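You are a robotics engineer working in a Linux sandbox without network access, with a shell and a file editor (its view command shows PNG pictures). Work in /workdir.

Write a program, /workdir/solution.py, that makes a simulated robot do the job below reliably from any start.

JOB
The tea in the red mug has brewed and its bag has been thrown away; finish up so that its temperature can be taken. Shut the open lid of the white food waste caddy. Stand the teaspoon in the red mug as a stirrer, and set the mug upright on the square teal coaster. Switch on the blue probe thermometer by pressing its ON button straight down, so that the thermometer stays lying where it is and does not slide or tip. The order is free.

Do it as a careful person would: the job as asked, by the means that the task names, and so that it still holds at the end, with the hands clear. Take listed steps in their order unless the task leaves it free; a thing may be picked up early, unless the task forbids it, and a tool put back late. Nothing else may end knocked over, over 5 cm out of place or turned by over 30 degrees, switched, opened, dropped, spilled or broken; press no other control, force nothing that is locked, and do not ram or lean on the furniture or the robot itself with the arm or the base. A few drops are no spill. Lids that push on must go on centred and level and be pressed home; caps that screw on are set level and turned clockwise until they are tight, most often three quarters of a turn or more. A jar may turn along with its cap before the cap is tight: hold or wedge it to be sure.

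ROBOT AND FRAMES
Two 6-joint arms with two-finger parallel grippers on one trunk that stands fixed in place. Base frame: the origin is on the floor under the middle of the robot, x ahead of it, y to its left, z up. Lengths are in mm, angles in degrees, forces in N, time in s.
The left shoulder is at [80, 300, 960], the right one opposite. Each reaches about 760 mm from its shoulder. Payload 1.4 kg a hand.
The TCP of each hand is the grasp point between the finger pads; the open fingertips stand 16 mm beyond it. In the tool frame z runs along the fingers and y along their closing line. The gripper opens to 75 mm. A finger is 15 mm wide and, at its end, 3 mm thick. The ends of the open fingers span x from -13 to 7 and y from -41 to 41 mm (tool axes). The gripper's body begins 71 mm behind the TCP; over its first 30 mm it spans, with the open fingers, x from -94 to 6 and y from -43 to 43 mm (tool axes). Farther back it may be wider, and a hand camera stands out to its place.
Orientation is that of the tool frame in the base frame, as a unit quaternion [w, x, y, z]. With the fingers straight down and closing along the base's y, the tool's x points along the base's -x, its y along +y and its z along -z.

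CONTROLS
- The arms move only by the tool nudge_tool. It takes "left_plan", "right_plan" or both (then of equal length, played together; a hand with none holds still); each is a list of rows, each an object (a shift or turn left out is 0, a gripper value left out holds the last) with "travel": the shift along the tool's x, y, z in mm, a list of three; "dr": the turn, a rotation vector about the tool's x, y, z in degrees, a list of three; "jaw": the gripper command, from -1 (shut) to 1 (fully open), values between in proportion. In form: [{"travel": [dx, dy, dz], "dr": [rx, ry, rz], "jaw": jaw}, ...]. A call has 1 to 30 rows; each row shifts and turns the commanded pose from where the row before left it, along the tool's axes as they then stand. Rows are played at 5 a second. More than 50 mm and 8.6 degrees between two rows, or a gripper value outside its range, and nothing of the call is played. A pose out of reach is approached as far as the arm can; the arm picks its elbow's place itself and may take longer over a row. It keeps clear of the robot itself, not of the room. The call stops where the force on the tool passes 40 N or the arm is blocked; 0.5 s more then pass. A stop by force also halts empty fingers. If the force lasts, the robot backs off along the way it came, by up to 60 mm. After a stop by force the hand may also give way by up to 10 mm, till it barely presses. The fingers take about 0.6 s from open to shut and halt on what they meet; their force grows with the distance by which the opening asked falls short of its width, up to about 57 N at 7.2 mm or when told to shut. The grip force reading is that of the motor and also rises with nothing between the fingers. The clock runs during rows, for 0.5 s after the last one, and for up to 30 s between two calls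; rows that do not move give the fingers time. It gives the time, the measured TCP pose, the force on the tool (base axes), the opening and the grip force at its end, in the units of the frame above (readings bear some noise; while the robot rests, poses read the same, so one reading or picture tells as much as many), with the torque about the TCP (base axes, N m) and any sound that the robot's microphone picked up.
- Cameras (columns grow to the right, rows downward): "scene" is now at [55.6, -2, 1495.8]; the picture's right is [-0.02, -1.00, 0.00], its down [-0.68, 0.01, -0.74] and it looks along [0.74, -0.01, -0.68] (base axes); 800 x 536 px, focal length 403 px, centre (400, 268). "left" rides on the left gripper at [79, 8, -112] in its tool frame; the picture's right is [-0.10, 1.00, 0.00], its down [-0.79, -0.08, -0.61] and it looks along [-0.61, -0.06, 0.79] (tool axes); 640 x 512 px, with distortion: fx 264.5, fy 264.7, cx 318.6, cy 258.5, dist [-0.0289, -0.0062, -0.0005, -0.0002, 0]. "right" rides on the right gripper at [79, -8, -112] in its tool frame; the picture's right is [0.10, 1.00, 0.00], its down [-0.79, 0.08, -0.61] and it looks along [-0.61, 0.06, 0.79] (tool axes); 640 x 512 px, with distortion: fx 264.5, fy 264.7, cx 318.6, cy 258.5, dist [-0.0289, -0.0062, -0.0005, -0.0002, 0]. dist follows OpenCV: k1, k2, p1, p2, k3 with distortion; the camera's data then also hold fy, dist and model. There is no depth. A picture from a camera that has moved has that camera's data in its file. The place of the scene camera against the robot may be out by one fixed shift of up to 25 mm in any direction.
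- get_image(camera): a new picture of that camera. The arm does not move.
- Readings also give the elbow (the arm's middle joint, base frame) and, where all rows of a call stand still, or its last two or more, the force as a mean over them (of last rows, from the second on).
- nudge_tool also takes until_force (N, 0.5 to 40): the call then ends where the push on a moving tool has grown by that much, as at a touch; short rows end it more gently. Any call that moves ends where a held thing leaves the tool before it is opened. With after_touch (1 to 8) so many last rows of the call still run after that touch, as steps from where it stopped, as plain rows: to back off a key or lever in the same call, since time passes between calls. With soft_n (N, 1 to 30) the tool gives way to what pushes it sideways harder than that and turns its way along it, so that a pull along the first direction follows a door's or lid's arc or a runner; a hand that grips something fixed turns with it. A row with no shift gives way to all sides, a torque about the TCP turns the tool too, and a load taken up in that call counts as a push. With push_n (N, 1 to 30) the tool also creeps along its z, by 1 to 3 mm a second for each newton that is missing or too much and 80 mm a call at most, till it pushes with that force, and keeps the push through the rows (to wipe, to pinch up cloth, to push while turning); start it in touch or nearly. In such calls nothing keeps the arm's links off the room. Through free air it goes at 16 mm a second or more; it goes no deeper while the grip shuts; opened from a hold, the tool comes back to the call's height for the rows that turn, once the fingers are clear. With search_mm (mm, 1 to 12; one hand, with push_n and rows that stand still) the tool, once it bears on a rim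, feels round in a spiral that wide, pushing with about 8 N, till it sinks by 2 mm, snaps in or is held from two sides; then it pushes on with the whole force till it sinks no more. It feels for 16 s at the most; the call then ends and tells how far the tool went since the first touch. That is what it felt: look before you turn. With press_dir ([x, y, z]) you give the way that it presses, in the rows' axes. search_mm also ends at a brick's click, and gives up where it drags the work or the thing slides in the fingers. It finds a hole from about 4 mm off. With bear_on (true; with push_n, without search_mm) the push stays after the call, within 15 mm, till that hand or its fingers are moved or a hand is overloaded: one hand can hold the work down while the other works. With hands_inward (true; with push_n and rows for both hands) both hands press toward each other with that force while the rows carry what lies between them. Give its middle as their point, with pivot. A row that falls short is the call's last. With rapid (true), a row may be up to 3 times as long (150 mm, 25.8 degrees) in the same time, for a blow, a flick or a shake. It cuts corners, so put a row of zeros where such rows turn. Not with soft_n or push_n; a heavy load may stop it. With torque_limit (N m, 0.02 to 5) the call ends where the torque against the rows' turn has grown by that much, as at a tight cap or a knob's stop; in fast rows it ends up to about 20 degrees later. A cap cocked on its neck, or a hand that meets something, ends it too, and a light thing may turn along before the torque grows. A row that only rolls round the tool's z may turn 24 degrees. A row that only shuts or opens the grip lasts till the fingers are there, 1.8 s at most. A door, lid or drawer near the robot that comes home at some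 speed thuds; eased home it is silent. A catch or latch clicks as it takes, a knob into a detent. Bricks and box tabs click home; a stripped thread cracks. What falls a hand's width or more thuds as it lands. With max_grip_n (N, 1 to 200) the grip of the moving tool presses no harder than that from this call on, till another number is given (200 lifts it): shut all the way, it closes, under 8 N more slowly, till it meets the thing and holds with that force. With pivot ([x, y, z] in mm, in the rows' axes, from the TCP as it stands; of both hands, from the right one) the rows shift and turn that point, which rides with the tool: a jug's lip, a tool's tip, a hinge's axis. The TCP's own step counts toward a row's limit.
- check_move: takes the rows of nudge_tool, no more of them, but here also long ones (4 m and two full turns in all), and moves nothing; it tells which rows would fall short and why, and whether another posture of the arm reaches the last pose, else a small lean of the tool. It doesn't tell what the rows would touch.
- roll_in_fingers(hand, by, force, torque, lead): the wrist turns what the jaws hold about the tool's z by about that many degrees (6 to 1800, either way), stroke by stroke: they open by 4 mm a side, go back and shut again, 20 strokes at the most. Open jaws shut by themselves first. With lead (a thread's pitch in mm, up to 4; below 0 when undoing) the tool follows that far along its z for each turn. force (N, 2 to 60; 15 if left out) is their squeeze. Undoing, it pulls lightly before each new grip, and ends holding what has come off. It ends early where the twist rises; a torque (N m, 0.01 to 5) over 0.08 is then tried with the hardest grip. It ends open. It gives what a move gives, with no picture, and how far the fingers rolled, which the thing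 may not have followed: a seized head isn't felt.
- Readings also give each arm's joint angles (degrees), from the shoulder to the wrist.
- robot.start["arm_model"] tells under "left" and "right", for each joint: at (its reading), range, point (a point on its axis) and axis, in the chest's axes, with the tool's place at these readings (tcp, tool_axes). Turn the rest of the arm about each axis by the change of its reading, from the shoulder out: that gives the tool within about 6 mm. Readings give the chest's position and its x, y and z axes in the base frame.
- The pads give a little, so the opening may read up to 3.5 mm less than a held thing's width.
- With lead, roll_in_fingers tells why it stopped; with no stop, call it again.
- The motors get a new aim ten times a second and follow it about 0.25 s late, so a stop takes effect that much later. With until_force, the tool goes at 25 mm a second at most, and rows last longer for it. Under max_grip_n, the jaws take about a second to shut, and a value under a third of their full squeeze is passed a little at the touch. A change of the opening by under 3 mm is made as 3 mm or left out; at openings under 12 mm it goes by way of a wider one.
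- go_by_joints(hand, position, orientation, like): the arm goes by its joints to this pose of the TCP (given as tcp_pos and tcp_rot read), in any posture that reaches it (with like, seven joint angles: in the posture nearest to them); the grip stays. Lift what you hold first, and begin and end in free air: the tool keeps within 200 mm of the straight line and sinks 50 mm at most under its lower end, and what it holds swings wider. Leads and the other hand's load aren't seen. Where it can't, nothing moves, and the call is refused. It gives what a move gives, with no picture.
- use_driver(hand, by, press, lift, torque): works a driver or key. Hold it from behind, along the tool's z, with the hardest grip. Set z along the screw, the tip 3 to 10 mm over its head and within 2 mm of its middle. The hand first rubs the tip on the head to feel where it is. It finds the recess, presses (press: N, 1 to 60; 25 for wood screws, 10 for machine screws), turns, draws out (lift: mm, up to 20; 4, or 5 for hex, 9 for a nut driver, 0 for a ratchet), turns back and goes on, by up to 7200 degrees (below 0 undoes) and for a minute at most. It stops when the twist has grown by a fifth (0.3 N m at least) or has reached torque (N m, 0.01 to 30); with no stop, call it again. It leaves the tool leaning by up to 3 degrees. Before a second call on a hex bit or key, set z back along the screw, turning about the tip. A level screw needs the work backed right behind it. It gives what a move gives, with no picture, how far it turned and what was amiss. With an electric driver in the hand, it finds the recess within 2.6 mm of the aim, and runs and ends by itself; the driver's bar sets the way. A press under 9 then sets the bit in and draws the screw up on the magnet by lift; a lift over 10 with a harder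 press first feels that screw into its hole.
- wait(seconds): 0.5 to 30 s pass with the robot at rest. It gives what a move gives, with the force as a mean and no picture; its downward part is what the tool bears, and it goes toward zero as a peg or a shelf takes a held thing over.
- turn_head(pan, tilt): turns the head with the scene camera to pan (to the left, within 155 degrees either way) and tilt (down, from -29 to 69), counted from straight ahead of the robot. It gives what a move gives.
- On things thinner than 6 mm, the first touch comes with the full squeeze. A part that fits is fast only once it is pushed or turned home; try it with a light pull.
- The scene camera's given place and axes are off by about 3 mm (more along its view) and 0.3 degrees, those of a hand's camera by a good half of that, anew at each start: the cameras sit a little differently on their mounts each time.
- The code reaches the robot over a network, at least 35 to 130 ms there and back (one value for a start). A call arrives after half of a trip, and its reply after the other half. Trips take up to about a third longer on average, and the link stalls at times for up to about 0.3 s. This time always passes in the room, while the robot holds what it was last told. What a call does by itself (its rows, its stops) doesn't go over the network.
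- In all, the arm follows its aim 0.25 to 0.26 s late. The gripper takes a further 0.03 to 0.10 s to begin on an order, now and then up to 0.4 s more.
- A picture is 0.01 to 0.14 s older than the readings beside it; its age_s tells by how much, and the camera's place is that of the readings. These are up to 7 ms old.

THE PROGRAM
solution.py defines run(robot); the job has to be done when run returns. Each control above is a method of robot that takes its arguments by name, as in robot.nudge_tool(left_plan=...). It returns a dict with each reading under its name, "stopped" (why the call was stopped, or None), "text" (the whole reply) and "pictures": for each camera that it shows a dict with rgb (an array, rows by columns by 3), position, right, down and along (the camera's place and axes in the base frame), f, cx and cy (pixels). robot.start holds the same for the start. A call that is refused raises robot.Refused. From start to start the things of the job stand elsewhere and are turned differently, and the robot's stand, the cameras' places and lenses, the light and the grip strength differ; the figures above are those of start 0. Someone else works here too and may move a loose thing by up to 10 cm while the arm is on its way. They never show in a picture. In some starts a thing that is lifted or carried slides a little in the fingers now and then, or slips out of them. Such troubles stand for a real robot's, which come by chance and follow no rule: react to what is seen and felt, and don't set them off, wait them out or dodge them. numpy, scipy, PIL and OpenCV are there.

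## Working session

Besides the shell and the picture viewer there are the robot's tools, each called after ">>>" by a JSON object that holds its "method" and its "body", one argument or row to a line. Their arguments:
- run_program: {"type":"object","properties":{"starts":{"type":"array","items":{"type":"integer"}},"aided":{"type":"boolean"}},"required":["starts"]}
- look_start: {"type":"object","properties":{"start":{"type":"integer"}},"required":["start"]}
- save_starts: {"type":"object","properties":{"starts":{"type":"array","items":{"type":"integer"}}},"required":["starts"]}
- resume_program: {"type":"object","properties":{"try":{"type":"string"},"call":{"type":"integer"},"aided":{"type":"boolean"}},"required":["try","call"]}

Start 0 reads:
t: 0.0
left_tcp_pos: [307.0, 302.2, 884.8]
left_tcp_rot: [0.004, 0.0, 1.0, 0.002]
left_ft_force: [-1.1, 0.2, -0.3]
left_ft_torque: [0.01, -0.02, 0.05]
left_grip_width: 75.0
left_finger_force: 0.1
left_joint angles: [-0.2, 7.9, 0.0, 118.3, 53.5, 90.3, -0.2]
left_elbow: [115.9, 300.1, 1221.1]
right_tcp_pos: [306.4, -301.8, 884.1]
right_tcp_rot: [0.002, -0.003, 1.0, -0.001]
right_ft_force: [0.0, -1.1, 0.5]
right_ft_torque: [-0.06, 0.02, 0.01]
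right_grip_width: 75.0
right_finger_force: 0.0
right_joint angles: [-0.3, 8.0, 0.0, 118.3, 53.5, 90.1, -0.6]
right_elbow: [117.2, -300.0, 1221.1]
chest position: [-0.1, -0.0, 959.9]
chest axes: [[1.0, 0.0, 0.0], [0.0, 1.0, 0.0], [0.0, 0.0, 1.0]]
head pan, tilt: [-1.2, 42.5]
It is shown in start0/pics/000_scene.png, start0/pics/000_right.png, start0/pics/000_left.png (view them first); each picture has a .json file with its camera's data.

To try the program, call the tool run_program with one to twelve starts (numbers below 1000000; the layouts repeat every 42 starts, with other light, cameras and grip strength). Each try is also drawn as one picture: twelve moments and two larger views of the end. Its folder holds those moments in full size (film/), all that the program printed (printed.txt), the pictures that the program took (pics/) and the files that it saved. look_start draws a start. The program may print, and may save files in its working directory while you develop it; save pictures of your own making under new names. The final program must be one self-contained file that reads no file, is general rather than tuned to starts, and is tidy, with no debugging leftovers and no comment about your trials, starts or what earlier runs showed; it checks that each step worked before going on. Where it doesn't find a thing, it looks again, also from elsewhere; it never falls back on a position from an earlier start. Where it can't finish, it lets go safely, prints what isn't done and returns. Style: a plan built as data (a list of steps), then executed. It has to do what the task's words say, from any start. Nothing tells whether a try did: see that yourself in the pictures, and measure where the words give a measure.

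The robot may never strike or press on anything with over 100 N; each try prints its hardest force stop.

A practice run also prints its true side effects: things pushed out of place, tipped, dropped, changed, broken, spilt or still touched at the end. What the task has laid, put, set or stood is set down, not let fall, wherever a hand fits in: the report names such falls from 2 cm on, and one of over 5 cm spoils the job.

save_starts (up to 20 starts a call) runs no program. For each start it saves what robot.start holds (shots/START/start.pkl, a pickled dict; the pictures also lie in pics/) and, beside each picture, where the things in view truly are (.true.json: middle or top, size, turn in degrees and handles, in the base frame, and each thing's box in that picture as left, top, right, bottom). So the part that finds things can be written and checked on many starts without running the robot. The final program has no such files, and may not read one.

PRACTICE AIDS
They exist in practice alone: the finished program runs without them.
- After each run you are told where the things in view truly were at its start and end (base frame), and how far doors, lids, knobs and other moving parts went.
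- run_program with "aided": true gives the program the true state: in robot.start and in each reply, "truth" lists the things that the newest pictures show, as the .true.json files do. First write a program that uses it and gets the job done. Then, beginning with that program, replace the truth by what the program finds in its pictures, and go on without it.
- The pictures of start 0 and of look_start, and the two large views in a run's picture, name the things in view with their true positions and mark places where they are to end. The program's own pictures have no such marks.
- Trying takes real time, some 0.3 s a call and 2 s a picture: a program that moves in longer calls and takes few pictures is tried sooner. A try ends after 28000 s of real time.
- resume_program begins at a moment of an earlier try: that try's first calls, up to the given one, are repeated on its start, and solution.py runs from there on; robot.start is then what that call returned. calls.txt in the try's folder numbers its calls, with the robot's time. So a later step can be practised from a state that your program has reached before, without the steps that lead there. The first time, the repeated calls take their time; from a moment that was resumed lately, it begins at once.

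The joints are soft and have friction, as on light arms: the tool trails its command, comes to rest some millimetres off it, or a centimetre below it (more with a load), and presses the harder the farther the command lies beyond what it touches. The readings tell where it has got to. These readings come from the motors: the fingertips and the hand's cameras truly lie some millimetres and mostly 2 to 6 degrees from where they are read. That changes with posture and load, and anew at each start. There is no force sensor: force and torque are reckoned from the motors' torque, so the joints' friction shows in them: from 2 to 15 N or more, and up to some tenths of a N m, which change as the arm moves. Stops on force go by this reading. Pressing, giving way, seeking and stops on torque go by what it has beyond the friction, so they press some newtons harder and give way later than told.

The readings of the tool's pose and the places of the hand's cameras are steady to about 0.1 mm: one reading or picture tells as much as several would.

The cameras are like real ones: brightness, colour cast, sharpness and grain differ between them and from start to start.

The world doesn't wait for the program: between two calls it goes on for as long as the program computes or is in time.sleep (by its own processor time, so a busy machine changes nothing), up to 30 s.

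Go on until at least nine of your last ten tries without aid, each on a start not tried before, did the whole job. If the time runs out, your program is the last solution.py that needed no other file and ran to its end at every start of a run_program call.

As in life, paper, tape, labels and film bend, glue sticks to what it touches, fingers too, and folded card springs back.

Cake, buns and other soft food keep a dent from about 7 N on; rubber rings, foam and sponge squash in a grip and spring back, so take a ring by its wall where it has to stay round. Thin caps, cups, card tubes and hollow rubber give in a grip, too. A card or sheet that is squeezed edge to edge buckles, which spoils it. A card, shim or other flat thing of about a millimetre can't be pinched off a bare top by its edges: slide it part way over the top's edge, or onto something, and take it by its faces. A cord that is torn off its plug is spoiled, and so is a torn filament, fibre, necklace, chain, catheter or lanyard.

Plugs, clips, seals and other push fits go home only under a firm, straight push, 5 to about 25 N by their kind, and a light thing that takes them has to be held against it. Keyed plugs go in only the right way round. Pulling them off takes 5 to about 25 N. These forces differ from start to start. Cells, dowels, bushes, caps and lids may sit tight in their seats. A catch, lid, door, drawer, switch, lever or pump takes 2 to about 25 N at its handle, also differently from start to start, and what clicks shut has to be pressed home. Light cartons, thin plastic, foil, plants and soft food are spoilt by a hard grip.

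```bash
cd /workdir; ls -laR . | head -50; cat start0/pics/*.json; nproc; free -g; python3 -V; pip list 2>/dev/null
```

```text
.:
total 16
drwxr-xr-x  4 agent agent 4096 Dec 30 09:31 .
drwxr-xr-x 22 root  root  4096 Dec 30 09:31 ..
drwxr-xr-x  2 agent agent 4096 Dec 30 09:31 pics
drwxr-xr-x  3 agent agent 4096 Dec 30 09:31 start0

./pics:
total 8
drwxr-xr-x 2 agent agent 4096 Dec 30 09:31 .
drwxr-xr-x 4 agent agent 4096 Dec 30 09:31 ..

./start0:
total 12
drwxr-xr-x 3 agent agent 4096 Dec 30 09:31 .
drwxr-xr-x 4 agent agent 4096 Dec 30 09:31 ..
drwxr-xr-x 2 agent agent 4096 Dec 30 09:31 pics

./start0/pics:
total 1532
drwxr-xr-x 2 agent agent   4096 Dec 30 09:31 .
drwxr-xr-x 3 agent agent   4096 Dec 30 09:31 ..
-rw-r--r-- 1 agent agent    276 Jan  1  1970 000_left.json
-rw-r--r-- 1 agent agent 406822 Jan  1  1970 000_left.png
-rw-r--r-- 1 agent agent    278 Jan  1  1970 000_right.json
-rw-r--r-- 1 agent agent 485780 Jan  1  1970 000_right.png
-rw-r--r-- 1 agent agent    193 Jan  1  1970 000_scene.json
-rw-r--r-- 1 agent agent 649531 Jan  1  1970 000_scene.png
{"position": [226.6, 308.9, 997.2], "right": [0.0964, 0.9953, 0.0044], "down": [0.7838, -0.0786, 0.616], "along": [0.6135, -0.0559, -0.7877], "f": 264.5, "cx": 318.6, "cy": 258.5, "fy": 264.7, "dist": [-0.0289, -0.0062, -0.0005, -0.0002, 0], "model": "radial", "age_s": 0.048}{"position": [226.5, -309.4, 995.9], "right": [-0.1029, 0.9946, -0.0047], "down": [0.7853, 0.0841, 0.6135], "along": [0.6106, 0.0595, -0.7897], "f": 264.5, "cx": 318.6, "cy": 258.5, "fy": 264.7, "dist": [-0.0289, -0.0062, -0.0005, -0.0002, 0], "model": "radial", "age_s": 0.037}{"position": [55.6, -2.0, 1495.8], "right": [-0.0203, -0.9998, 0.0], "down": [-0.675, 0.0137, -0.7377], "along": [0.7376, -0.015, -0.6751], "f": 403.4, "cx": 400.0, "cy":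 268.0, "age_s": 0.027}2
               total        used        free      shared  buff/cache   available
Mem:               3           0           3           0           0           3
Swap:              0           0           0
Python 3.13.15
```

View /workdir/start0/pics/000_scene.png

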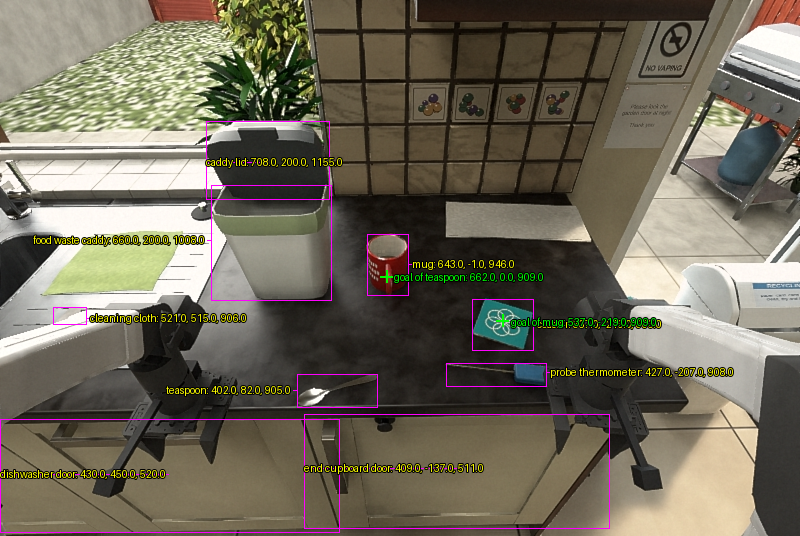

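View /workdir/start0/pics/000_right.png

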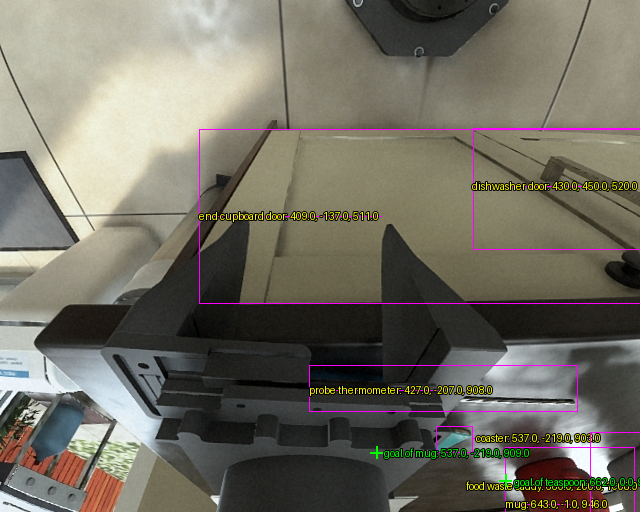

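View /workdir/start0/pics/000_left.png

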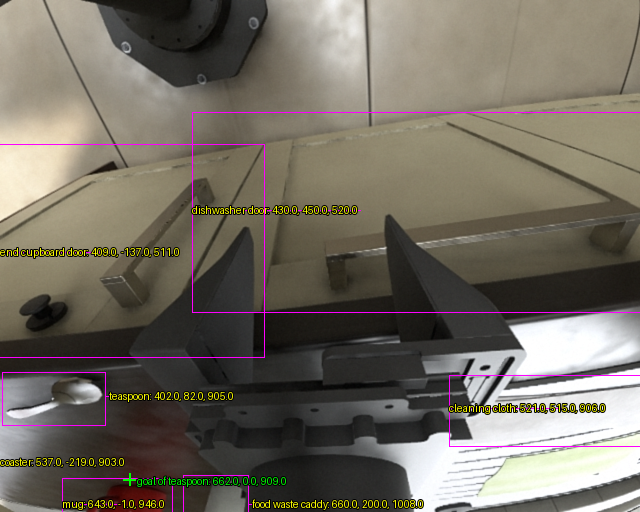

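>>> {"method": "save_starts", "body": {
  "starts": [0,1,2,3,4,5,6,7,8,9,10,11,12,13,14,15,16,17,18,19]
}}

```text
shots/0: start.pkl, pics/000_scene.true.json, pics/000_right.true.json, pics/000_left.true.json
shots/1: start.pkl, pics/000_scene.true.json, pics/000_right.true.json, pics/000_left.true.json
shots/2: start.pkl, pics/000_scene.true.json, pics/000_right.true.json, pics/000_left.true.json
shots/3: start.pkl, pics/000_scene.true.json, pics/000_right.true.json, pics/000_left.true.json
shots/4: start.pkl, pics/000_scene.true.json, pics/000_right.true.json, pics/000_left.true.json
shots/5: start.pkl, pics/000_scene.true.json, pics/000_right.true.json, pics/000_left.true.json
shots/6: start.pkl, pics/000_scene.true.json, pics/000_right.true.json, pics/000_left.true.json
shots/7: start.pkl, pics/000_scene.true.json, pics/000_right.true.json, pics/000_left.true.json
shots/8: start.pkl, pics/000_scene.true.json, pics/000_right.true.json, pics/000_left.true.json
shots/9: start.pkl, pics/000_scene.true.json, pics/000_right.true.json, pics/000_left.true.json
shots/10: start.pkl, pics/000_scene.true.json, pics/000_right.true.json, pics/000_left.true.json
shots/11: start.pkl, pics/000_scene.true.json, pics/000_right.true.json, pics/000_left.true.json
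shots/12: start.pkl, pics/000_scene.true.json, pics/000_right.true.json, pics/000_left.true.json
shots/13: start.pkl, pics/000_scene.true.json, pics/000_right.true.json, pics/000_left.true.json
shots/14: start.pkl, pics/000_scene.true.json, pics/000_right.true.json, pics/000_left.true.json
shots/15: start.pkl, pics/000_scene.true.json, pics/000_right.true.json, pics/000_left.true.json
shots/16: start.pkl, pics/000_scene.true.json, pics/000_right.true.json, pics/000_left.true.json
shots/17: start.pkl, pics/000_scene.true.json, pics/000_right.true.json, pics/000_left.true.json
shots/18: start.pkl, pics/000_scene.true.json, pics/000_right.true.json, pics/000_left.true.json
shots/19: start.pkl, pics/000_scene.true.json, pics/000_right.true.json, pics/000_left.true.json
```

```bash
cd /workdir; ls -R shots | head -30; cat shots/0/pics/*scene*.true.json; python3 -c "
import pickle
d=pickle.load(open('shots/0/start.pkl','rb'))
for k,v in d.items():
    if k!='pictures': print(k, v)
for k,v in d['pictures'].items():
    print(k, {a:(b if a!='rgb' else b.shape) for a,b in v.items()})
"; python3 -c "import numpy, scipy, cv2, PIL; print(numpy.__version__, scipy.__version__, cv2.__version__, PIL.__version__)"; python3 -c "import matplotlib"; python3 -c "import sklearn"; python3 -c "import torch"; which gcc g++
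```

```text
shots:
0
1
10
11
12
13
14
15
16
17
18
19
2
3
4
5
6
7
8
9

shots/0:
pics
start.pkl

shots/0/pics:
000_left.json
000_left.png
000_left.true.json
{"time_s": 0.0, "things": [{"name": "caddy lid", "centre": [708.0, 200.0, 1155.0], "handles": [[665.0, 200.0, 1226.0]], "moves": "turns", "axis": [0.0, 1.0, 0.0], "pivot": [690.0, 200.0, 1118.0], "now": 75.0, "shut_open": [0.0, 75.0], "box": [206, 121, 329, 199]}, {"name": "teaspoon", "centre": [402.0, 82.0, 905.0], "size": [134.0, 28.0, 9.0], "yaw": 111.0, "tilt": 0, "foot_top_z": [900.0, 909.0], "box": [297, 374, 377, 407]}, {"name": "mug", "centre": [643.0, -1.0, 946.0], "size": [117.0, 78.0, 92.0], "yaw": -178.0, "tilt": 0, "foot_top_z": [900.0, 992.0], "handles": [[592.0, -2.0, 952.0]], "box": [367, 234, 408, 295]}, {"name": "coaster", "centre": [537.0, -219.0, 903.0], "size": [95.0, 95.0, 6.0], "yaw": 155.0, "tilt": 0, "foot_top_z": [900.0, 906.0], "box": [472, 299, 533, 350]}, {"name": "probe thermometer", "centre": [427.0, -207.0, 908.0], "size": [215.0, 32.0, 16.0], "yaw": 81.0, "tilt": 0, "foot_top_z": [900.0, 916.0], "box": [446, 363, 546, 386]}, {"name": "cleaning cloth", "centre": [521.0, 515.0, 906.0], "corners": [[592.0, 626.0, 906.0], [493.0, 642.0, 904.0], [458.0, 406.0, 904.0], [556.0, 388.0, 904.0]], "top_z": 908.0, "own_corners": [[493.0, 642.0, 904.0], [458.0, 406.0, 904.0], [461.0, 405.0, 906.0], [495.0, 639.0, 906.0]], "lies_open": 0.56, "box": [53, 307, 86, 324]}, {"name": "food waste caddy", "centre": [660.0, 200.0, 1008.0], "size": [186.0, 134.0, 215.0], "yaw": -90.0, "tilt": 0, "foot_top_z": [900.0, 1115.0], "box": [211, 185, 331, 300]}, {"name": "dishwasher door", "centre": [430.0, 450.0, 520.0], "handles": [[364.0, 440.0, 810.0]], "moves": "turns", "axis": [0.0, -1.0, 0.0], "pivot": [415.0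, 450.0, 190.0], "now": -0.0, "shut_open": [0.0, 88.0], "box": [0, 419, 339, 532]}, {"name": "end cupboard door", "centre": [409.0, -137.0, 511.0], "handles": [[364.0, 105.0, 680.0]], "moves": "turns", "axis": [0.0, 0.0, 1.0], "pivot": [402.0, -431.0, 163.0], "now": 0.0, "shut_open": [0.0, 105.0], "box": [304, 414, 609, 528]}]}stopped None
text t: 0.0
left_tcp_pos: [307.0, 302.2, 884.8]
left_tcp_rot: [0.004, 0.0, 1.0, 0.002]
left_ft_force: [-1.1, 0.2, -0.3]
left_ft_torque: [0.01, -0.02, 0.05]
left_grip_width: 75.0
left_finger_force: 0.1
left_joint angles: [-0.2, 7.9, 0.0, 118.3, 53.5, 90.3, -0.2]
left_elbow: [115.9, 300.1, 1221.1]
right_tcp_pos: [306.4, -301.8, 884.1]
right_tcp_rot: [0.002, -0.003, 1.0, -0.001]
right_ft_force: [0.0, -1.1, 0.5]
right_ft_torque: [-0.06, 0.02, 0.01]
right_grip_width: 75.0
right_finger_force: 0.0
right_joint angles: [-0.3, 8.0, 0.0, 118.3, 53.5, 90.1, -0.6]
right_elbow: [117.2, -300.0, 1221.1]
chest position: [-0.1, -0.0, 959.9]
chest axes: [[1.0, 0.0, 0.0], [0.0, 1.0, 0.0], [0.0, 0.0, 1.0]]
head pan, tilt: [-1.2, 42.5]
t 0.0
left_tcp_pos [307.0, 302.2, 884.8]
left_tcp_rot [0.004, 0.0, 1.0, 0.002]
left_ft_force [-1.1, 0.2, -0.3]
left_ft_torque [0.01, -0.02, 0.05]
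left_grip_width 75.0
left_finger_force 0.1
left_joint angles [-0.2, 7.9, 0.0, 118.3, 53.5, 90.3, -0.2]
left_elbow [115.9, 300.1, 1221.1]
right_tcp_pos [306.4, -301.8, 884.1]
right_tcp_rot [0.002, -0.003, 1.0, -0.001]
right_ft_force [0.0, -1.1, 0.5]
right_ft_torque [-0.06, 0.02, 0.01]
right_grip_width 75.0
right_finger_force 0.0
right_joint angles [-0.3, 8.0, 0.0, 118.3, 53.5, 90.1, -0.6]
right_elbow [117.2, -300.0, 1221.1]
chest position [-0.1, -0.0, 959.9]
chest axes [[1.0, 0.0, 0.0], [0.0, 1.0, 0.0], [0.0, 0.0, 1.0]]
head pan, tilt [-1.2, 42.5]
arm_model {'left': {'at': [-0.22, 7.91, 0.0, 118.26, 53.47, 90.33, -0.2], 'range': [[-148.0, 173.0], [-88.0, 118.0], [0.0, 0.0], [2.0, 175.0], [-88.0, 88.0], [2.0, 178.0], [-118.0, 118.0]], 'point': [[60.0, 300.0, -40.9], [80.0, 300.1, 0.0], [80.0, 300.1, 0.0], [116.3, 300.2, 261.5], [349.5, 301.1, 165.3], [389.5, 301.3, 91.6], [350.2, 301.3, 56.0]], 'axis': [[0.0, 0.0, -1.0], [-0.0038, 1.0, 0.0], [0.0, 0.0, 0.0], [-0.0038, 1.0, 0.0], [-0.0038, 1.0, 0.0], [1.0, 0.0038, 0.0062], [-0.0062, -0.0058, 1.0]], 'slides': [False, False, False, False, False, False, False], 'tcp': [307.0, 302.1, -75.2], 'tool_axes': [[-1.0, -0.0002, -0.0062], [-0.0003, 1.0, 0.0058], [0.0062, 0.0058, -1.0]]}, 'right': {'at': [-0.28, 8.0, 0.0, 118.35, 53.5, 90.14, -0.56], 'range': [[-148.0, 173.0], [-88.0, 118.0], [0.0, 0.0], [2.0, 175.0], [-88.0, 88.0], [2.0, 178.0], [-118.0, 118.0]], 'point': [[60.0, -300.0, -40.9], [80.0, -300.1, 0.0], [80.0, -300.1, 0.0], [116.8, -300.3, 261.4], [349.6, -301.4, 164.5], [389.3, -301.6, 90.6], [349.9, -301.5, 55.2]], 'axis': [[0.0, 0.0, 1.0], [0.0049, 1.0, 0.0], [0.0, 0.0, 0.0], [0.0049, 1.0, 0.0], [0.0049, 1.0, 0.0], [-1.0, 0.0049, -0.0027], [0.0027, -0.0024, -1.0]], 'slides': [False, False, False, False, False, False, False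], 'tcp': [306.3, -302.0, -75.9], 'tool_axes': [[-1.0, -0.005, -0.0026], [-0.005, 1.0, -0.0024], [0.0027, -0.0024, -1.0]]}}
scene {'position': array([  55.6,   -2. , 1495.8]), 'right': array([-0.0203, -0.9998,  0.    ]), 'down': array([-0.675 ,  0.0137, -0.7377]), 'along': array([ 0.7376, -0.015 , -0.6751]), 'f': 403.4, 'cx': 400.0, 'cy': 268.0, 'age_s': 0.027, 'rgb': (536, 800, 3)}
right {'position': array([ 226.5, -309.4,  995.9]), 'right': array([-0.1029,  0.9946, -0.0047]), 'down': array([0.7853, 0.0841, 0.6135]), 'along': array([ 0.6106,  0.0595, -0.7897]), 'f': 264.5, 'cx': 318.6, 'cy': 258.5, 'fy': 264.7, 'dist': array([-0.0289, -0.0062, -0.0005, -0.0002,  0.    ]), 'model': 'radial', 'age_s': 0.037, 'rgb': (512, 640, 3)}
left {'position': array([226.6, 308.9, 997.2]), 'right': array([0.0964, 0.9953, 0.0044]), 'down': array([ 0.7838, -0.0786,  0.616 ]), 'along': array([ 0.6135, -0.0559, -0.7877]), 'f': 264.5, 'cx': 318.6, 'cy': 258.5, 'fy': 264.7, 'dist': array([-0.0289, -0.0062, -0.0005, -0.0002,  0.    ]), 'model': 'radial', 'age_s': 0.048, 'rgb': (512, 640, 3)}
2.3.5 1.16.1 4.12.0 12.3.0Traceback (most recent call last):
  File "<string>", line 1, in <module>
    import matplotlib
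ModuleNotFoundError: No module named 'matplotlib'
Traceback (most recent call last):
  File "<string>", line 1, in <module>
    import sklearn
ModuleNotFoundError: No module named 'sklearn'
Traceback (most recent call last):
  File "<string>", line 1, in <module>
    import torch
ModuleNotFoundError: No module named 'torch'
which: no gcc in (/usr/local/sbin:/usr/local/bin:/usr/sbin:/usr/bin:/sbin:/bin)
which: no g++ in (/usr/local/sbin:/usr/local/bin:/usr/sbin:/usr/bin:/sbin:/bin)
```

```bash
cd /workdir; cat > tabl.py <<'E'
import json,glob,sys,pickle
ss=sorted(int(p.split('/')[1]) for p in glob.glob('shots/*'))
for s in ss:
    t=json.load(open(f'shots/{s}/pics/000_scene.true.json'))['things']
    d=pickle.load(open(f'shots/{s}/start.pkl','rb'))
    T={x['name']:x for x in t}
    o=f'{s:3d} '
    for n in ['food waste caddy','mug','teaspoon','coaster','probe thermometer']:
        if n in T:
            x=T[n]; o+=f"{n[:3]} {x['centre'][0]:.0f},{x['centre'][1]:.0f},{x['yaw']:.0f} {[int(v) for v in x['size']]}|"
        else: o+=f'{n[:3]} none|'
    l=T.get('caddy lid')
    if l: o+=f" lid {l['now']} {l['shut_open']} z{T['mug']['foot_top_z'][0]}"
    print(o)
E
python3 tabl.py
python3 - <<'E'
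import cv2,numpy as np
for k in range(2):
    ims=[cv2.imread(f'/workdir/shots/{s}/pics/000_scene.png') for s in range(1+k*6,7+k*6)]
    cv2.imwrite(f'/tmp/m{k}.png',np.vstack([np.hstack(ims[i:i+2]) for i in (0,2,4)]))
E
```

```text
  0 foo 660,200,-90 [186, 134, 215]|mug 643,-1,-178 [117, 78, 92]|tea 402,82,111 [134, 28, 9]|coa 537,-219,155 [95, 95, 6]|pro 427,-207,81 [215, 32, 16]| lid 75.0 [0.0, 75.0] z900.0
  1 foo 660,300,-90 [186, 134, 215]|mug 607,-5,71 [117, 78, 92]|tea 466,67,143 [134, 28, 9]|coa 643,-228,-83 [95, 95, 6]|pro 432,-161,-126 [215, 32, 16]| lid 75.0 [0.0, 75.0] z900.0
  2 foo 710,150,-90 [186, 134, 215]|mug 534,-42,46 [117, 78, 92]|tea 526,79,162 [134, 28, 9]|coa 723,-271,-129 [95, 95, 6]|pro 483,-273,-104 [215, 32, 16]| lid 75.0 [0.0, 75.0] z900.0
  3 foo 660,250,-90 [186, 134, 215]|mug 661,-84,162 [117, 78, 92]|tea 488,111,-42 [134, 28, 9]|coa 650,-289,14 [95, 95, 6]|pro 476,-250,-66 [215, 32, 16]| lid 75.0 [0.0, 75.0] z900.0
  4 foo 660,200,-90 [186, 134, 215]|mug 684,20,161 [117, 78, 92]|tea 433,-21,-150 [134, 28, 9]|coa 636,-284,78 [95, 95, 6]|pro 481,-314,-68 [215, 32, 16]| lid 75.0 [0.0, 75.0] z900.0
  5 foo 660,200,-90 [186, 134, 215]|mug 634,-41,-167 [117, 78, 92]|tea 432,138,-22 [134, 28, 9]|coa 605,-207,-110 [95, 95, 6]|pro 451,-225,86 [215, 32, 16]| lid 75.0 [0.0, 75.0] z900.0
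  6 foo 660,200,-90 [186, 134, 215]|mug 706,-37,-15 [117, 78, 92]|tea 423,69,121 [134, 28, 9]|coa 540,-173,172 [95, 95, 6]|pro 450,-198,-94 [215, 32, 16]| lid 75.0 [0.0, 75.0] z900.0
  7 foo 710,250,-90 [186, 134, 215]|mug 710,94,-176 [117, 78, 92]|tea 453,20,120 [134, 28, 9]|coa 699,-172,59 [95, 95, 6]|pro 541,-139,-88 [215, 32, 16]| lid 75.0 [0.0, 75.0] z900.0
  8 foo 660,100,-90 [186, 134, 215]|mug 539,-226,-34 [117, 78, 92]|tea 451,28,99 [134, 28, 9]|coa 687,-209,7 [95, 95, 6]|pro 402,-378,-97 [215, 32, 16]| lid 75.0 [0.0, 75.0] z900.0
  9 foo 660,150,-90 [186, 134, 215]|mug 649,-180,-106 [117, 78, 92]|tea 514,-95,-172 [134, 28, 9]|coa 628,-397,149 [95, 95, 6]|pro 428,-323,-116 [215, 32, 16]| lid 75.0 [0.0, 75.0] z900.0
 10 foo 660,200,-90 [186, 134, 215]|mug 571,-114,3 [117, 78, 92]|tea 553,51,16 [134, 28, 9]|coa 667,-311,49 [95, 95, 6]|pro 436,-297,-55 [215, 32, 16]| lid 75.0 [0.0, 75.0] z900.0
 11 foo none|mug 584,-193,-1 [117, 78, 92]|tea 426,-104,89 [134, 28, 9]|coa 723,-272,-97 [95, 95, 6]|pro 486,-436,-123 [215, 32, 16]| lid 75.0 [0.0, 75.0] z900.0
 12 foo 660,150,-90 [186, 134, 215]|mug 690,-90,47 [117, 78, 92]|tea 488,-56,63 [134, 28, 9]|coa 687,-337,-23 [95, 95, 6]|pro 464,-350,-82 [215, 32, 16]| lid 75.0 [0.0, 75.0] z900.0
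 13 foo 660,150,-90 [186, 134, 215]|mug 558,-50,105 [117, 78, 92]|tea 457,74,-90 [134, 28, 9]|coa 578,-246,-26 [95, 95, 6]|pro 431,-341,-104 [215, 32, 16]| lid 75.0 [0.0, 75.0] z900.0
 14 foo 660,200,-90 [186, 134, 215]|mug 657,-22,113 [117, 78, 92]|tea 429,122,110 [134, 28, 9]|coa 670,-298,73 [95, 95, 6]|pro 497,-205,119 [215, 32, 16]| lid 75.0 [0.0, 75.0] z900.0
 15 foo 660,200,-90 [186, 134, 215]|mug 608,47,-173 [117, 78, 92]|tea 473,30,92 [134, 28, 9]|coa 576,-181,135 [95, 95, 6]|pro 419,-195,-102 [215, 32, 16]| lid 75.0 [0.0, 75.0] z900.0
 16 foo 660,250,-90 [186, 134, 215]|mug 629,30,-94 [117, 78, 92]|tea 511,32,62 [134, 28, 9]|coa 626,-307,119 [95, 95, 6]|pro 459,-205,-113 [215, 32, 16]| lid 75.0 [0.0, 75.0] z900.0
 17 foo 660,300,-90 [186, 134, 215]|mug 523,117,117 [117, 78, 92]|tea 391,89,-90 [134, 28, 9]|coa 696,-163,-83 [95, 95, 6]|pro 477,-119,-178 [215, 32, 16]| lid 75.0 [0.0, 75.0] z900.0
 18 foo 660,200,-90 [186, 134, 215]|mug 616,-34,-180 [117, 78, 92]|tea 484,45,-47 [134, 28, 9]|coa 638,-213,90 [95, 95, 6]|pro 498,-250,-69 [215, 32, 16]| lid 75.0 [0.0, 75.0] z900.0
 19 foo 710,250,-90 [186, 134, 215]|mug 758,44,-58 [117, 78, 92]|tea 605,71,160 [134, 28, 9]|coa 701,-297,96 [95, 95, 6]|pro 507,-223,-90 [215, 32, 16]| lid 75.0 [0.0, 75.0] z900.0
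```

View /tmp/m0.png

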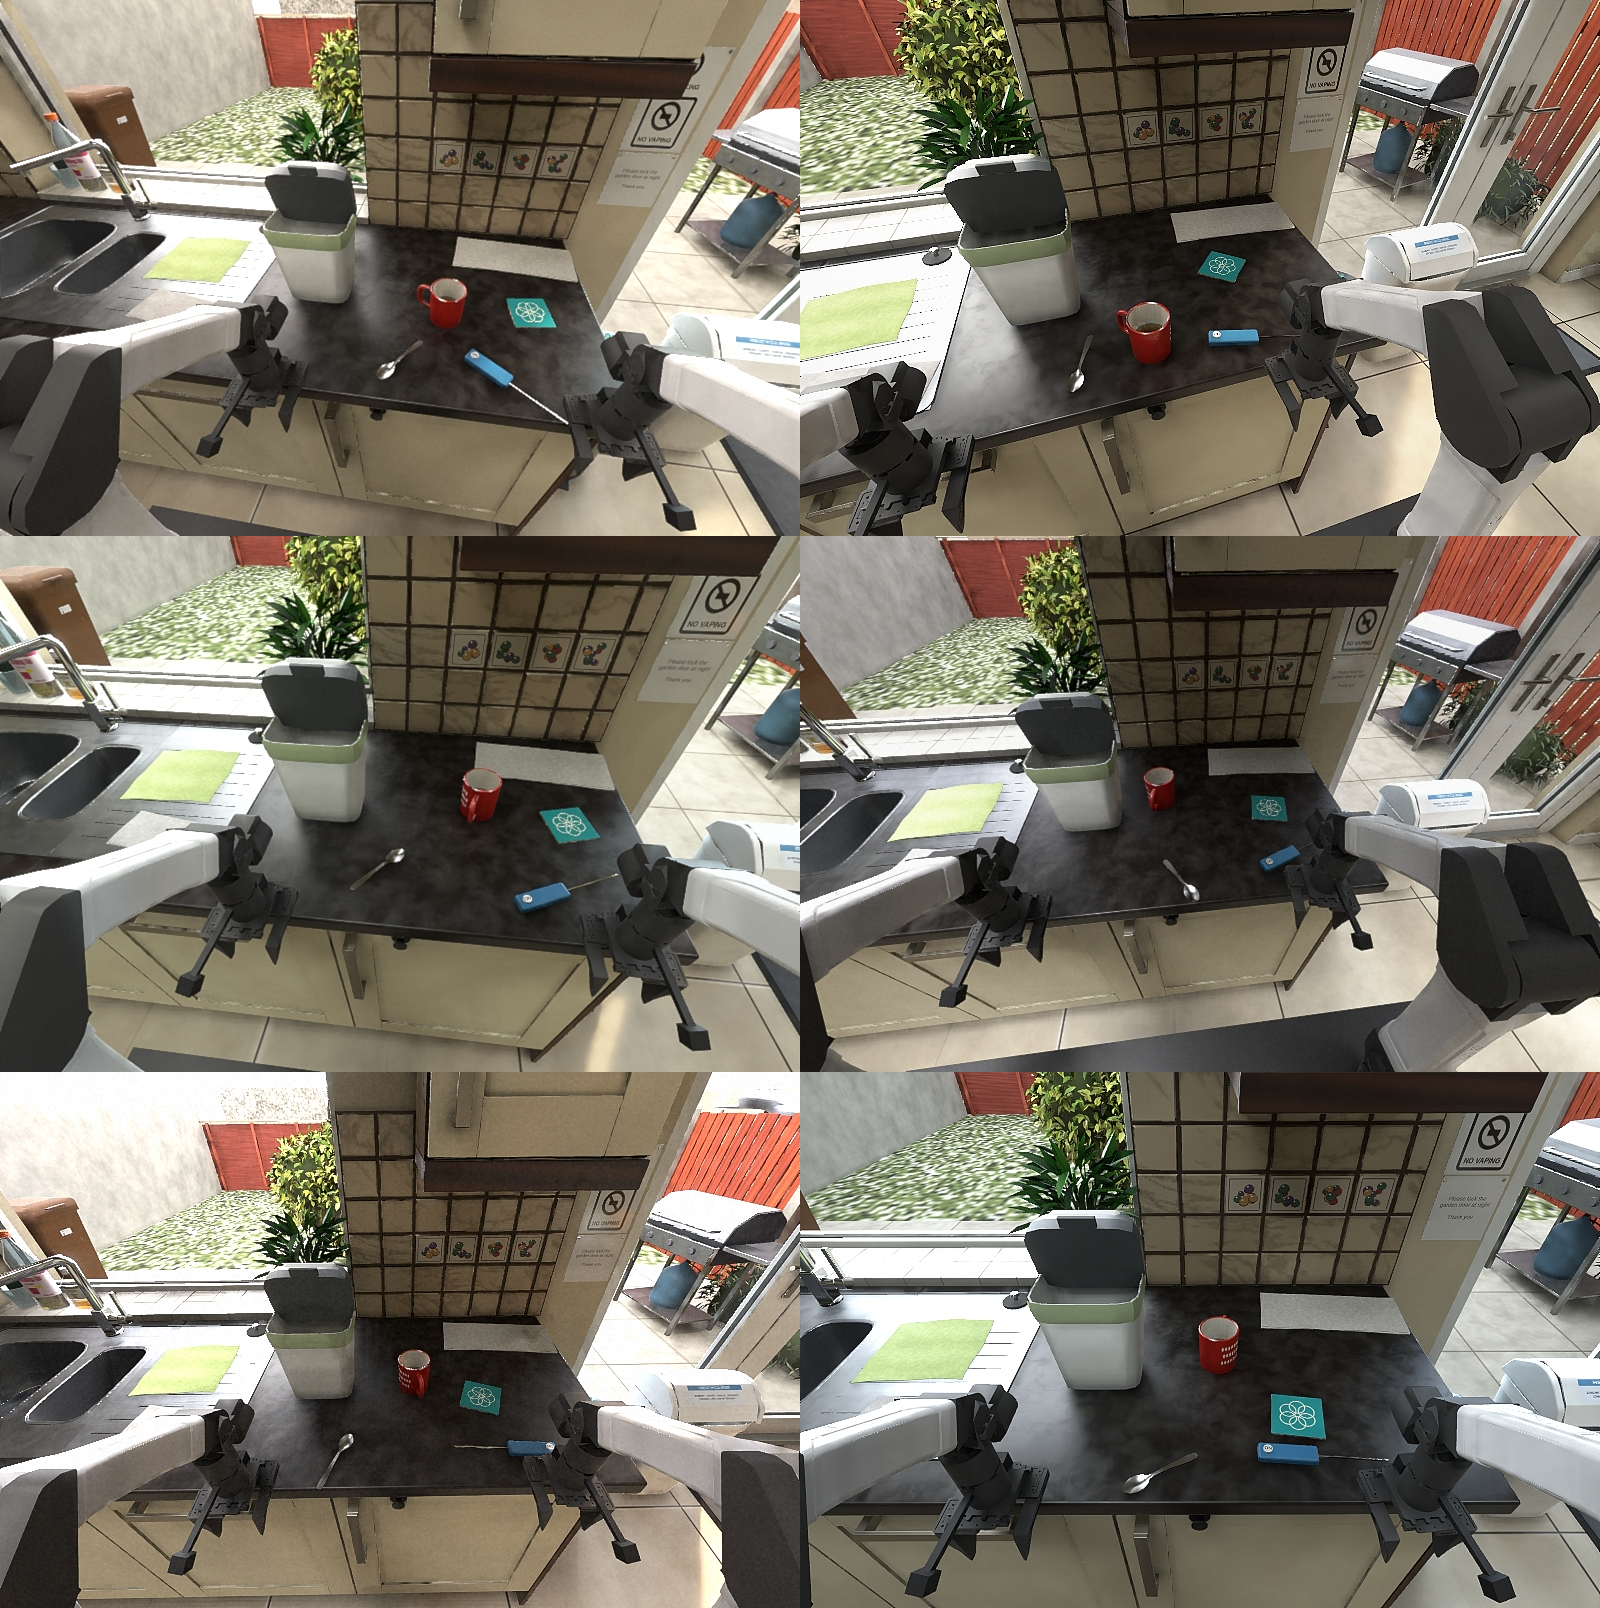

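>>> {"method": "save_starts", "body": {
  "starts": [20,21,22,23,24,25,26,27,28,29,30,31]
}}

```text
shots/20: start.pkl, pics/000_scene.true.json, pics/000_right.true.json, pics/000_left.true.json
shots/21: start.pkl, pics/000_scene.true.json, pics/000_right.true.json, pics/000_left.true.json
shots/22: start.pkl, pics/000_scene.true.json, pics/000_right.true.json, pics/000_left.true.json
shots/23: start.pkl, pics/000_scene.true.json, pics/000_right.true.json, pics/000_left.true.json
shots/24: start.pkl, pics/000_scene.true.json, pics/000_right.true.json, pics/000_left.true.json
shots/25: start.pkl, pics/000_scene.true.json, pics/000_right.true.json, pics/000_left.true.json
shots/26: start.pkl, pics/000_scene.true.json, pics/000_right.true.json, pics/000_left.true.json
shots/27: start.pkl, pics/000_scene.true.json, pics/000_right.true.json, pics/000_left.true.json
shots/28: start.pkl, pics/000_scene.true.json, pics/000_right.true.json, pics/000_left.true.json
shots/29: start.pkl, pics/000_scene.true.json, pics/000_right.true.json, pics/000_left.true.json
shots/30: start.pkl, pics/000_scene.true.json, pics/000_right.true.json, pics/000_left.true.json
shots/31: start.pkl, pics/000_scene.true.json, pics/000_right.true.json, pics/000_left.true.json
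```

```bash
cd /workdir; python3 tabl.py | tail -12; python3 - <<'E'
import cv2,numpy as np,json,pickle
rows=[]
for n in ['caddy lid','mug','teaspoon','probe thermometer','coaster']:
    r=[]
    for s in [1,2,3,6,13]:
        T={x['name']:x for x in json.load(open(f'/workdir/shots/{s}/pics/000_scene.true.json'))['things']}
        im=cv2.imread(f'/workdir/shots/{s}/pics/000_scene.png')
        b=T[n]['box']; cx,cy=(b[0]+b[2])//2,(b[1]+b[3])//2
        h=80 if n=='caddy lid' else 50
        if n=='caddy lid': cy+=30
        if n=='mug':h=36
        r.append(cv2.resize(im[cy-h:cy+h,cx-h:cx+h],(320,320),interpolation=cv2.INTER_CUBIC))
    rows.append(np.hstack(r))
cv2.imwrite('/tmp/z.png',np.vstack(rows))
for s in range(32):
    d=pickle.load(open(f'shots/{s}/start.pkl','rb'))
    p=d['pictures']['scene']
    print(s,p['position'],p['f'],d['head pan, tilt'],d['left_tcp_pos'],d['right_tcp_pos'],d['chest position'],d['pictures']['left']['f'], p['rgb'].shape)
E
```

```text
 20 foo 660,250,-90 [186, 134, 215]|mug 559,33,-28 [117, 78, 92]|tea 403,17,117 [134, 28, 9]|coa 674,-124,-42 [95, 95, 6]|pro 451,-179,166 [215, 32, 16]| lid 75.0 [0.0, 75.0] z900.0
 21 foo 660,200,-90 [186, 134, 215]|mug 644,-60,8 [117, 78, 92]|tea 493,74,-17 [134, 28, 9]|coa 617,-244,-155 [95, 95, 6]|pro 476,-228,-75 [215, 32, 16]| lid 75.0 [0.0, 75.0] z900.0
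 22 foo 710,350,-90 [186, 134, 215]|mug 728,167,93 [117, 78, 92]|tea 600,119,-168 [134, 28, 9]|coa 743,-64,-55 [95, 95, 6]|pro 491,-40,48 [215, 32, 16]| lid 75.0 [0.0, 75.0] z900.0
 23 foo 660,250,-90 [186, 134, 215]|mug 595,15,93 [117, 78, 92]|tea 452,-11,150 [134, 28, 9]|coa 663,-300,-157 [95, 95, 6]|pro 476,-173,45 [215, 32, 16]| lid 75.0 [0.0, 75.0] z900.0
 24 foo 660,200,-90 [186, 134, 215]|mug 523,-18,-152 [117, 78, 92]|tea 403,-83,77 [134, 28, 9]|coa 617,-234,-150 [95, 95, 6]|pro 427,-311,-104 [215, 32, 16]| lid 75.0 [0.0, 75.0] z900.0
 25 foo 660,200,-90 [186, 134, 215]|mug 657,-38,-44 [117, 78, 92]|tea 419,27,-99 [134, 28, 9]|coa 691,-319,29 [95, 95, 6]|pro 500,-197,158 [215, 32, 16]| lid 75.0 [0.0, 75.0] z900.0
 26 foo 660,150,-90 [186, 134, 215]|mug 559,-85,66 [117, 78, 92]|tea 431,3,89 [134, 28, 9]|coa 716,-281,-63 [95, 95, 6]|pro 510,-334,-107 [215, 32, 16]| lid 75.0 [0.0, 75.0] z900.0
 27 foo 660,250,-90 [186, 134, 215]|mug 610,47,-89 [117, 78, 92]|tea 498,143,-1 [134, 28, 9]|coa 594,-135,86 [95, 95, 6]|pro 442,-164,-96 [215, 32, 16]| lid 75.0 [0.0, 75.0] z900.0
 28 foo 660,200,-90 [186, 134, 215]|mug 640,18,-125 [117, 78, 92]|tea 490,139,110 [134, 28, 9]|coa 639,-176,-55 [95, 95, 6]|pro 472,-319,-72 [215, 32, 16]| lid 75.0 [0.0, 75.0] z900.0
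 29 foo 710,200,-90 [186, 134, 215]|mug 724,-114,-46 [117, 78, 92]|tea 549,175,29 [134, 28, 9]|coa 695,-267,-124 [95, 95, 6]|pro 472,-185,-92 [215, 32, 16]| lid 75.0 [0.0, 75.0] z900.0
 30 foo 660,300,-90 [186, 134, 215]|mug 592,-53,45 [117, 78, 92]|tea 436,8,29 [134, 28, 9]|coa 695,-242,9 [95, 95, 6]|pro 472,-177,-13 [215, 32, 16]| lid 75.0 [0.0, 75.0] z900.0
 31 foo 660,200,-90 [186, 134, 215]|mug 662,27,-12 [117, 78, 92]|tea 509,60,-52 [134, 28, 9]|coa 696,-293,-112 [95, 95, 6]|pro 495,-196,72 [215, 32, 16]| lid 75.0 [0.0, 75.0] z900.0
0 [  55.6   -2.  1495.8] 403.4 [-1.2, 42.5] [307.0, 302.2, 884.8] [306.4, -301.8, 884.1] [-0.1, -0.0, 959.9] 264.5 (536, 800, 3)
1 [  57.7   14.6 1501.3] 327.5 [8.0, 39.4] [302.6, 298.0, 887.1] [306.1, -300.0, 884.3] [-0.0, -0.1, 960.1] 264.5 (536, 800, 3)
2 [  54.4  -29.6 1501.3] 376.5 [-16.4, 39.4] [307.1, 300.1, 885.4] [306.6, -300.3, 884.4] [-0.0, -0.0, 960.0] 264.5 (536, 800, 3)
3 [  54.2   11.  1494.1] 364.8 [6.3, 43.4] [302.2, 297.5, 889.2] [306.3, -298.1, 884.3] [0.0, -0.1, 960.1] 264.5 (536, 800, 3)
4 [  54.3  -11.  1494.4] 298.7 [-6.3, 43.2] [306.0, 298.0, 885.2] [307.3, -299.0, 884.3] [0.1, -0.0, 960.2] 264.5 (536, 800, 3)
5 [ 6.140e+01 -1.500e+00  1.507e+03] 316.5 [-0.8, 36.4] [305.8, 297.5, 884.8] [306.2, -298.9, 884.2] [-0.1, 0.0, 960.1] 264.5 (536, 800, 3)
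6 [ 5.8300e+01 -2.0000e-01  1.5005e+03] 411.8 [-0.1, 39.9] [306.5, 297.5, 884.5] [305.9, -299.7, 884.4] [0.1, -0.0, 960.0] 264.5 (536, 800, 3)
7 [  56.3  -16.2 1499.3] 388.5 [-9.0, 40.5] [306.9, 297.6, 884.5] [306.0, -298.5, 884.2] [0.1, -0.0, 960.0] 264.5 (536, 800, 3)
8 [  53.8  -34.6 1503. ] 403.7 [-19.1, 38.5] [302.7, 300.0, 887.9] [307.2, -300.5, 883.3] [0.0, 0.1, 960.2] 264.5 (536, 800, 3)
9 [  58.4  -24.7 1506.7] 331.7 [-13.3, 36.5] [305.7, 299.4, 884.2] [305.5, -300.1, 884.2] [0.0, 0.0, 960.1] 264.5 (536, 800, 3)
10 [  58.5   -7.6 1501.5] 346.6 [-4.1, 39.3] [304.1, 299.8, 884.2] [306.4, -301.4, 884.3] [-0.0, -0.1, 960.1] 264.5 (536, 800, 3)
11 [  52.3  -20.2 1493.6] 371.0 [-11.6, 43.7] [308.5, 300.1, 885.2] [306.4, -300.2, 884.3] [0.1, -0.1, 959.9] 264.5 (536, 800, 3)
12 [  59.3  -10.1 1503.5] 391.7 [-5.5, 38.3] [305.2, 300.2, 887.6] [306.0, -300.1, 884.0] [0.2, -0.1, 960.2] 264.5 (536, 800, 3)
13 [  47.8  -22.2 1487.5] 341.2 [-13.3, 47.3] [305.4, 296.9, 884.4] [306.9, -302.0, 884.1] [0.2, 0.2, 959.9] 264.5 (536, 800, 3)
14 [  51.3  -13.9 1490.2] 415.8 [-8.1, 45.6] [307.0, 302.7, 884.8] [306.2, -301.3, 884.2] [0.1, -0.1, 960.0] 264.5 (536, 800, 3)
15 [  55.6   -3.4 1495.8] 342.9 [-1.9, 42.5] [306.5, 298.1, 884.6] [307.6, -300.5, 884.6] [-0.1, -0.1, 959.9] 264.5 (536, 800, 3)
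16 [  49.5  -21.4 1489.7] 317.8 [-12.6, 45.9] [305.8, 297.7, 884.4] [306.2, -298.4, 884.2] [-0.1, -0.1, 960.0] 264.5 (536, 800, 3)
17 [  50.8   -1.9 1488. ] 348.2 [-1.1, 46.9] [306.9, 298.0, 884.8] [306.7, -299.6, 884.1] [0.1, -0.2, 960.1] 264.5 (536, 800, 3)
18 [  56.2    3.5 1496.8] 379.7 [2.0, 41.9] [306.8, 298.5, 884.5] [306.5, -299.7, 884.4] [-0.1, -0.0, 959.9] 264.5 (536, 800, 3)
19 [  61.9  -14.  1510.2] 312.0 [-7.4, 34.6] [309.2, 299.0, 885.6] [306.4, -299.4, 884.3] [0.0, 0.0, 959.9] 264.5 (536, 800, 3)
20 [  56.1   -5.1 1496.8] 402.2 [-2.8, 41.9] [305.3, 297.9, 885.2] [307.5, -297.5, 884.6] [0.0, -0.1, 960.1] 264.5 (536, 800, 3)
21 [  54.9   -7.5 1494.9] 355.9 [-4.2, 43.0] [305.4, 299.4, 884.5] [307.0, -301.8, 884.2] [-0.0, 0.1, 960.0] 264.5 (536, 800, 3)
22 [  42.9   44.6 1492.3] 308.4 [26.7, 44.5] [307.0, 297.6, 884.2] [306.1, -301.2, 884.4] [0.0, -0.1, 960.0] 264.5 (536, 800, 3)
23 [5.8200e+01 1.5000e+00 1.5002e+03] 384.3 [0.8, 40.0] [303.0, 297.5, 891.1] [302.7, -300.4, 884.0] [-0.2, -0.1, 960.0] 264.5 (536, 800, 3)
24 [  56.2   -3.8 1496.6] 342.0 [-2.1, 42.0] [306.2, 297.8, 884.8] [309.0, -300.6, 885.2] [0.1, 0.0, 959.9] 264.5 (536, 800, 3)
25 [5.2400e+01 9.0000e-01 1.4905e+03] 354.6 [0.5, 45.5] [304.7, 297.8, 884.5] [307.0, -299.4, 884.6] [-0.0, -0.0, 959.8] 264.5 (536, 800, 3)
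26 [  55.   -15.6 1496.6] 349.4 [-8.8, 42.0] [302.5, 301.8, 884.9] [308.5, -300.4, 884.8] [-0.0, -0.1, 960.1] 264.5 (536, 800, 3)
27 [  48.1   -9.7 1485.1] 298.3 [-5.9, 48.7] [302.5, 302.4, 891.6] [307.7, -297.7, 884.6] [-0.1, -0.2, 959.8] 264.5 (536, 800, 3)
28 [  52.9  -24.8 1496.3] 374.4 [-14.1, 42.2] [306.6, 298.2, 884.8] [306.5, -298.6, 884.5] [-0.1, -0.0, 959.9] 264.5 (536, 800, 3)
29 [  60.3  -19.7 1508.4] 400.3 [-10.5, 35.6] [306.6, 298.1, 884.8] [306.3, -298.8, 884.3] [0.1, -0.2, 959.9] 264.5 (536, 800, 3)
30 [  51.6   -7.1 1489.7] 339.9 [-4.2, 46.0] [303.1, 298.0, 894.4] [306.8, -299.1, 884.6] [0.1, -0.0, 960.2] 264.5 (536, 800, 3)
31 [  61.4  -19.5 1510.9] 345.3 [-10.3, 34.3] [306.9, 298.0, 885.5] [307.0, -300.3, 884.3] [0.0, 0.1, 960.1] 264.5 (536, 800, 3)
```

View /tmp/z.png

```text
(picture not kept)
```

```bash
cd /workdir; mkdir -p dev; cat > dev/cal0.py <<'E'
import json,pickle,numpy as np,cv2
def ray(p,u,v):
    return p['along']+p['right']*(u-p['cx'])/p['f']+p['down']*(v-p['cy'])/p['f']
def hit(p,u,v,z):
    r=ray(p,u,v); return p['position']+r*(z-p['position'][2])/r[2]
E=[]
for s in range(32):
    d=pickle.load(open(f'shots/{s}/start.pkl','rb')); p=d['pictures']['scene']
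    T={x['name']:x for x in json.load(open(f'shots/{s}/pics/000_scene.true.json'))['things']}
    hsv=cv2.cvtColor(p['rgb'],cv2.COLOR_RGB2HSV)
    m=((hsv[...,0]>78)&(hsv[...,0]<96)&(hsv[...,1]>120)&(hsv[...,2]>50)).astype(np.uint8)
    m=cv2.morphologyEx(m,cv2.MORPH_CLOSE,np.ones((5,5)))
    cs,_=cv2.findContours(m,cv2.RETR_EXTERNAL,cv2.CHAIN_APPROX_NONE)
    c=max(cs,key=cv2.contourArea)[:,0]
    P=np.array([hit(p,u+.5,v+.5,906)[:2] for u,v in c],np.float32)
    r=cv2.minAreaRect(P)
    e=np.array(r[0])-T['coaster']['centre'][:2]
    E.append(e); print(s,e.round(1),np.round(r[1],1),end=' | ')
print(); print(np.median(E,0),np.std(E,0))
# top-down mosaic
outs=[]
for s in (0,6,19,22):
    p=pickle.load(open(f'shots/{s}/start.pkl','rb'))['pictures']['scene']
    X,Y=np.meshgrid(np.arange(1100,300,-2.),np.arange(700,-700,-2.),indexing='ij')
    D=np.stack([X,Y,900+0*X],-1)-p['position']
    u=p['cx']+p['f']*(D@p['right'])/(D@p['along'])-.5; v=p['cy']+p['f']*(D@p['down'])/(D@p['along'])-.5
    o=cv2.remap(p['rgb'],u.astype('f4'),v.astype('f4'),cv2.INTER_LINEAR)[...,::-1].copy()
    for x in range(400,1100,100): cv2.line(o,(0,(1100-x)//2),(12,(1100-x)//2),(0,255,255)); cv2.putText(o,str(x),(14,(1100-x)//2+4),0,.4,(0,255,255))
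    for y in range(-600,700,100): cv2.line(o,((700-y)//2,388),((700-y)//2,400),(0,255,255)); cv2.putText(o,str(y),((700-y)//2-12,384),0,.4,(0,255,255))
    outs.append(o)
cv2.imwrite('/tmp/a.png',np.vstack([np.hstack(outs[:2]),np.hstack(outs[2:])]))
E
python3 dev/cal0.py
```

```text
0 [ 8.9 11.5] [95.8 93.7] | 1 [7.9 3.1] [93.1 97.6] | 2 [ 19.4 -19.2] [93.8 92.8] | 3 [  0.5 -11.7] [95.8 96.8] | 4 [ 4.3 11.4] [93.5 95.9] | 5 [ 23.2 -10.1] [92.6 92.5] | 6 [12.9 -9.2] [93.2 95.9] | 7 [-13.6   9.2] [96.9 95.4] | 8 [-16.4   2.4] [92.5 93. ] | 9 [ 3.  12.6] [92.7 95.2] | 10 [  2.9 -18.1] [96.5 92.6] | 11 [-11.5 -18.5] [95.7 92.5] | 12 [ -1.9 -19.5] [94. 94.] | 13 [-17.4  12.3] [96.5 93. ] | 14 [-15.2   5.3] [95.1 94.2] | 15 [-0.4  4.6] [97.4 94.6] | 16 [ 16.4 -11.3] [91.9 89.5] | 17 [ 0.3 14.2] [93.3 94.3] | 18 [-10.9 -19. ] [94.7 95.3] | 19 [ -0.5 -15.8] [99.1 90. ] | 20 [20.6 -2.2] [96.1 93.6] | 21 [22.2  8.3] [97.7 95.4] | 22 [-12.6   8.2] [95.6 93.1] | 23 [11.   9.4] [98.6 96.3] | 24 [-8.7  2.4] [96.1 96.2] | 25 [ 0.4 18.6] [92.6 92.5] | 26 [15.  -1.5] [93.8 92.5] | 27 [11.1  0. ] [94.4 95.6] | 28 [10.7 -7.7] [96.1 94.6] | 29 [ 16.5 -13.3] [96.8 95. ] | 30 [11.7  2.1] [96.1 96.1] | 31 [ -2.8 -15. ] [90.9 93.4] | 
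[2.94784546 1.09553528] [11.94690396 11.66195111]
```

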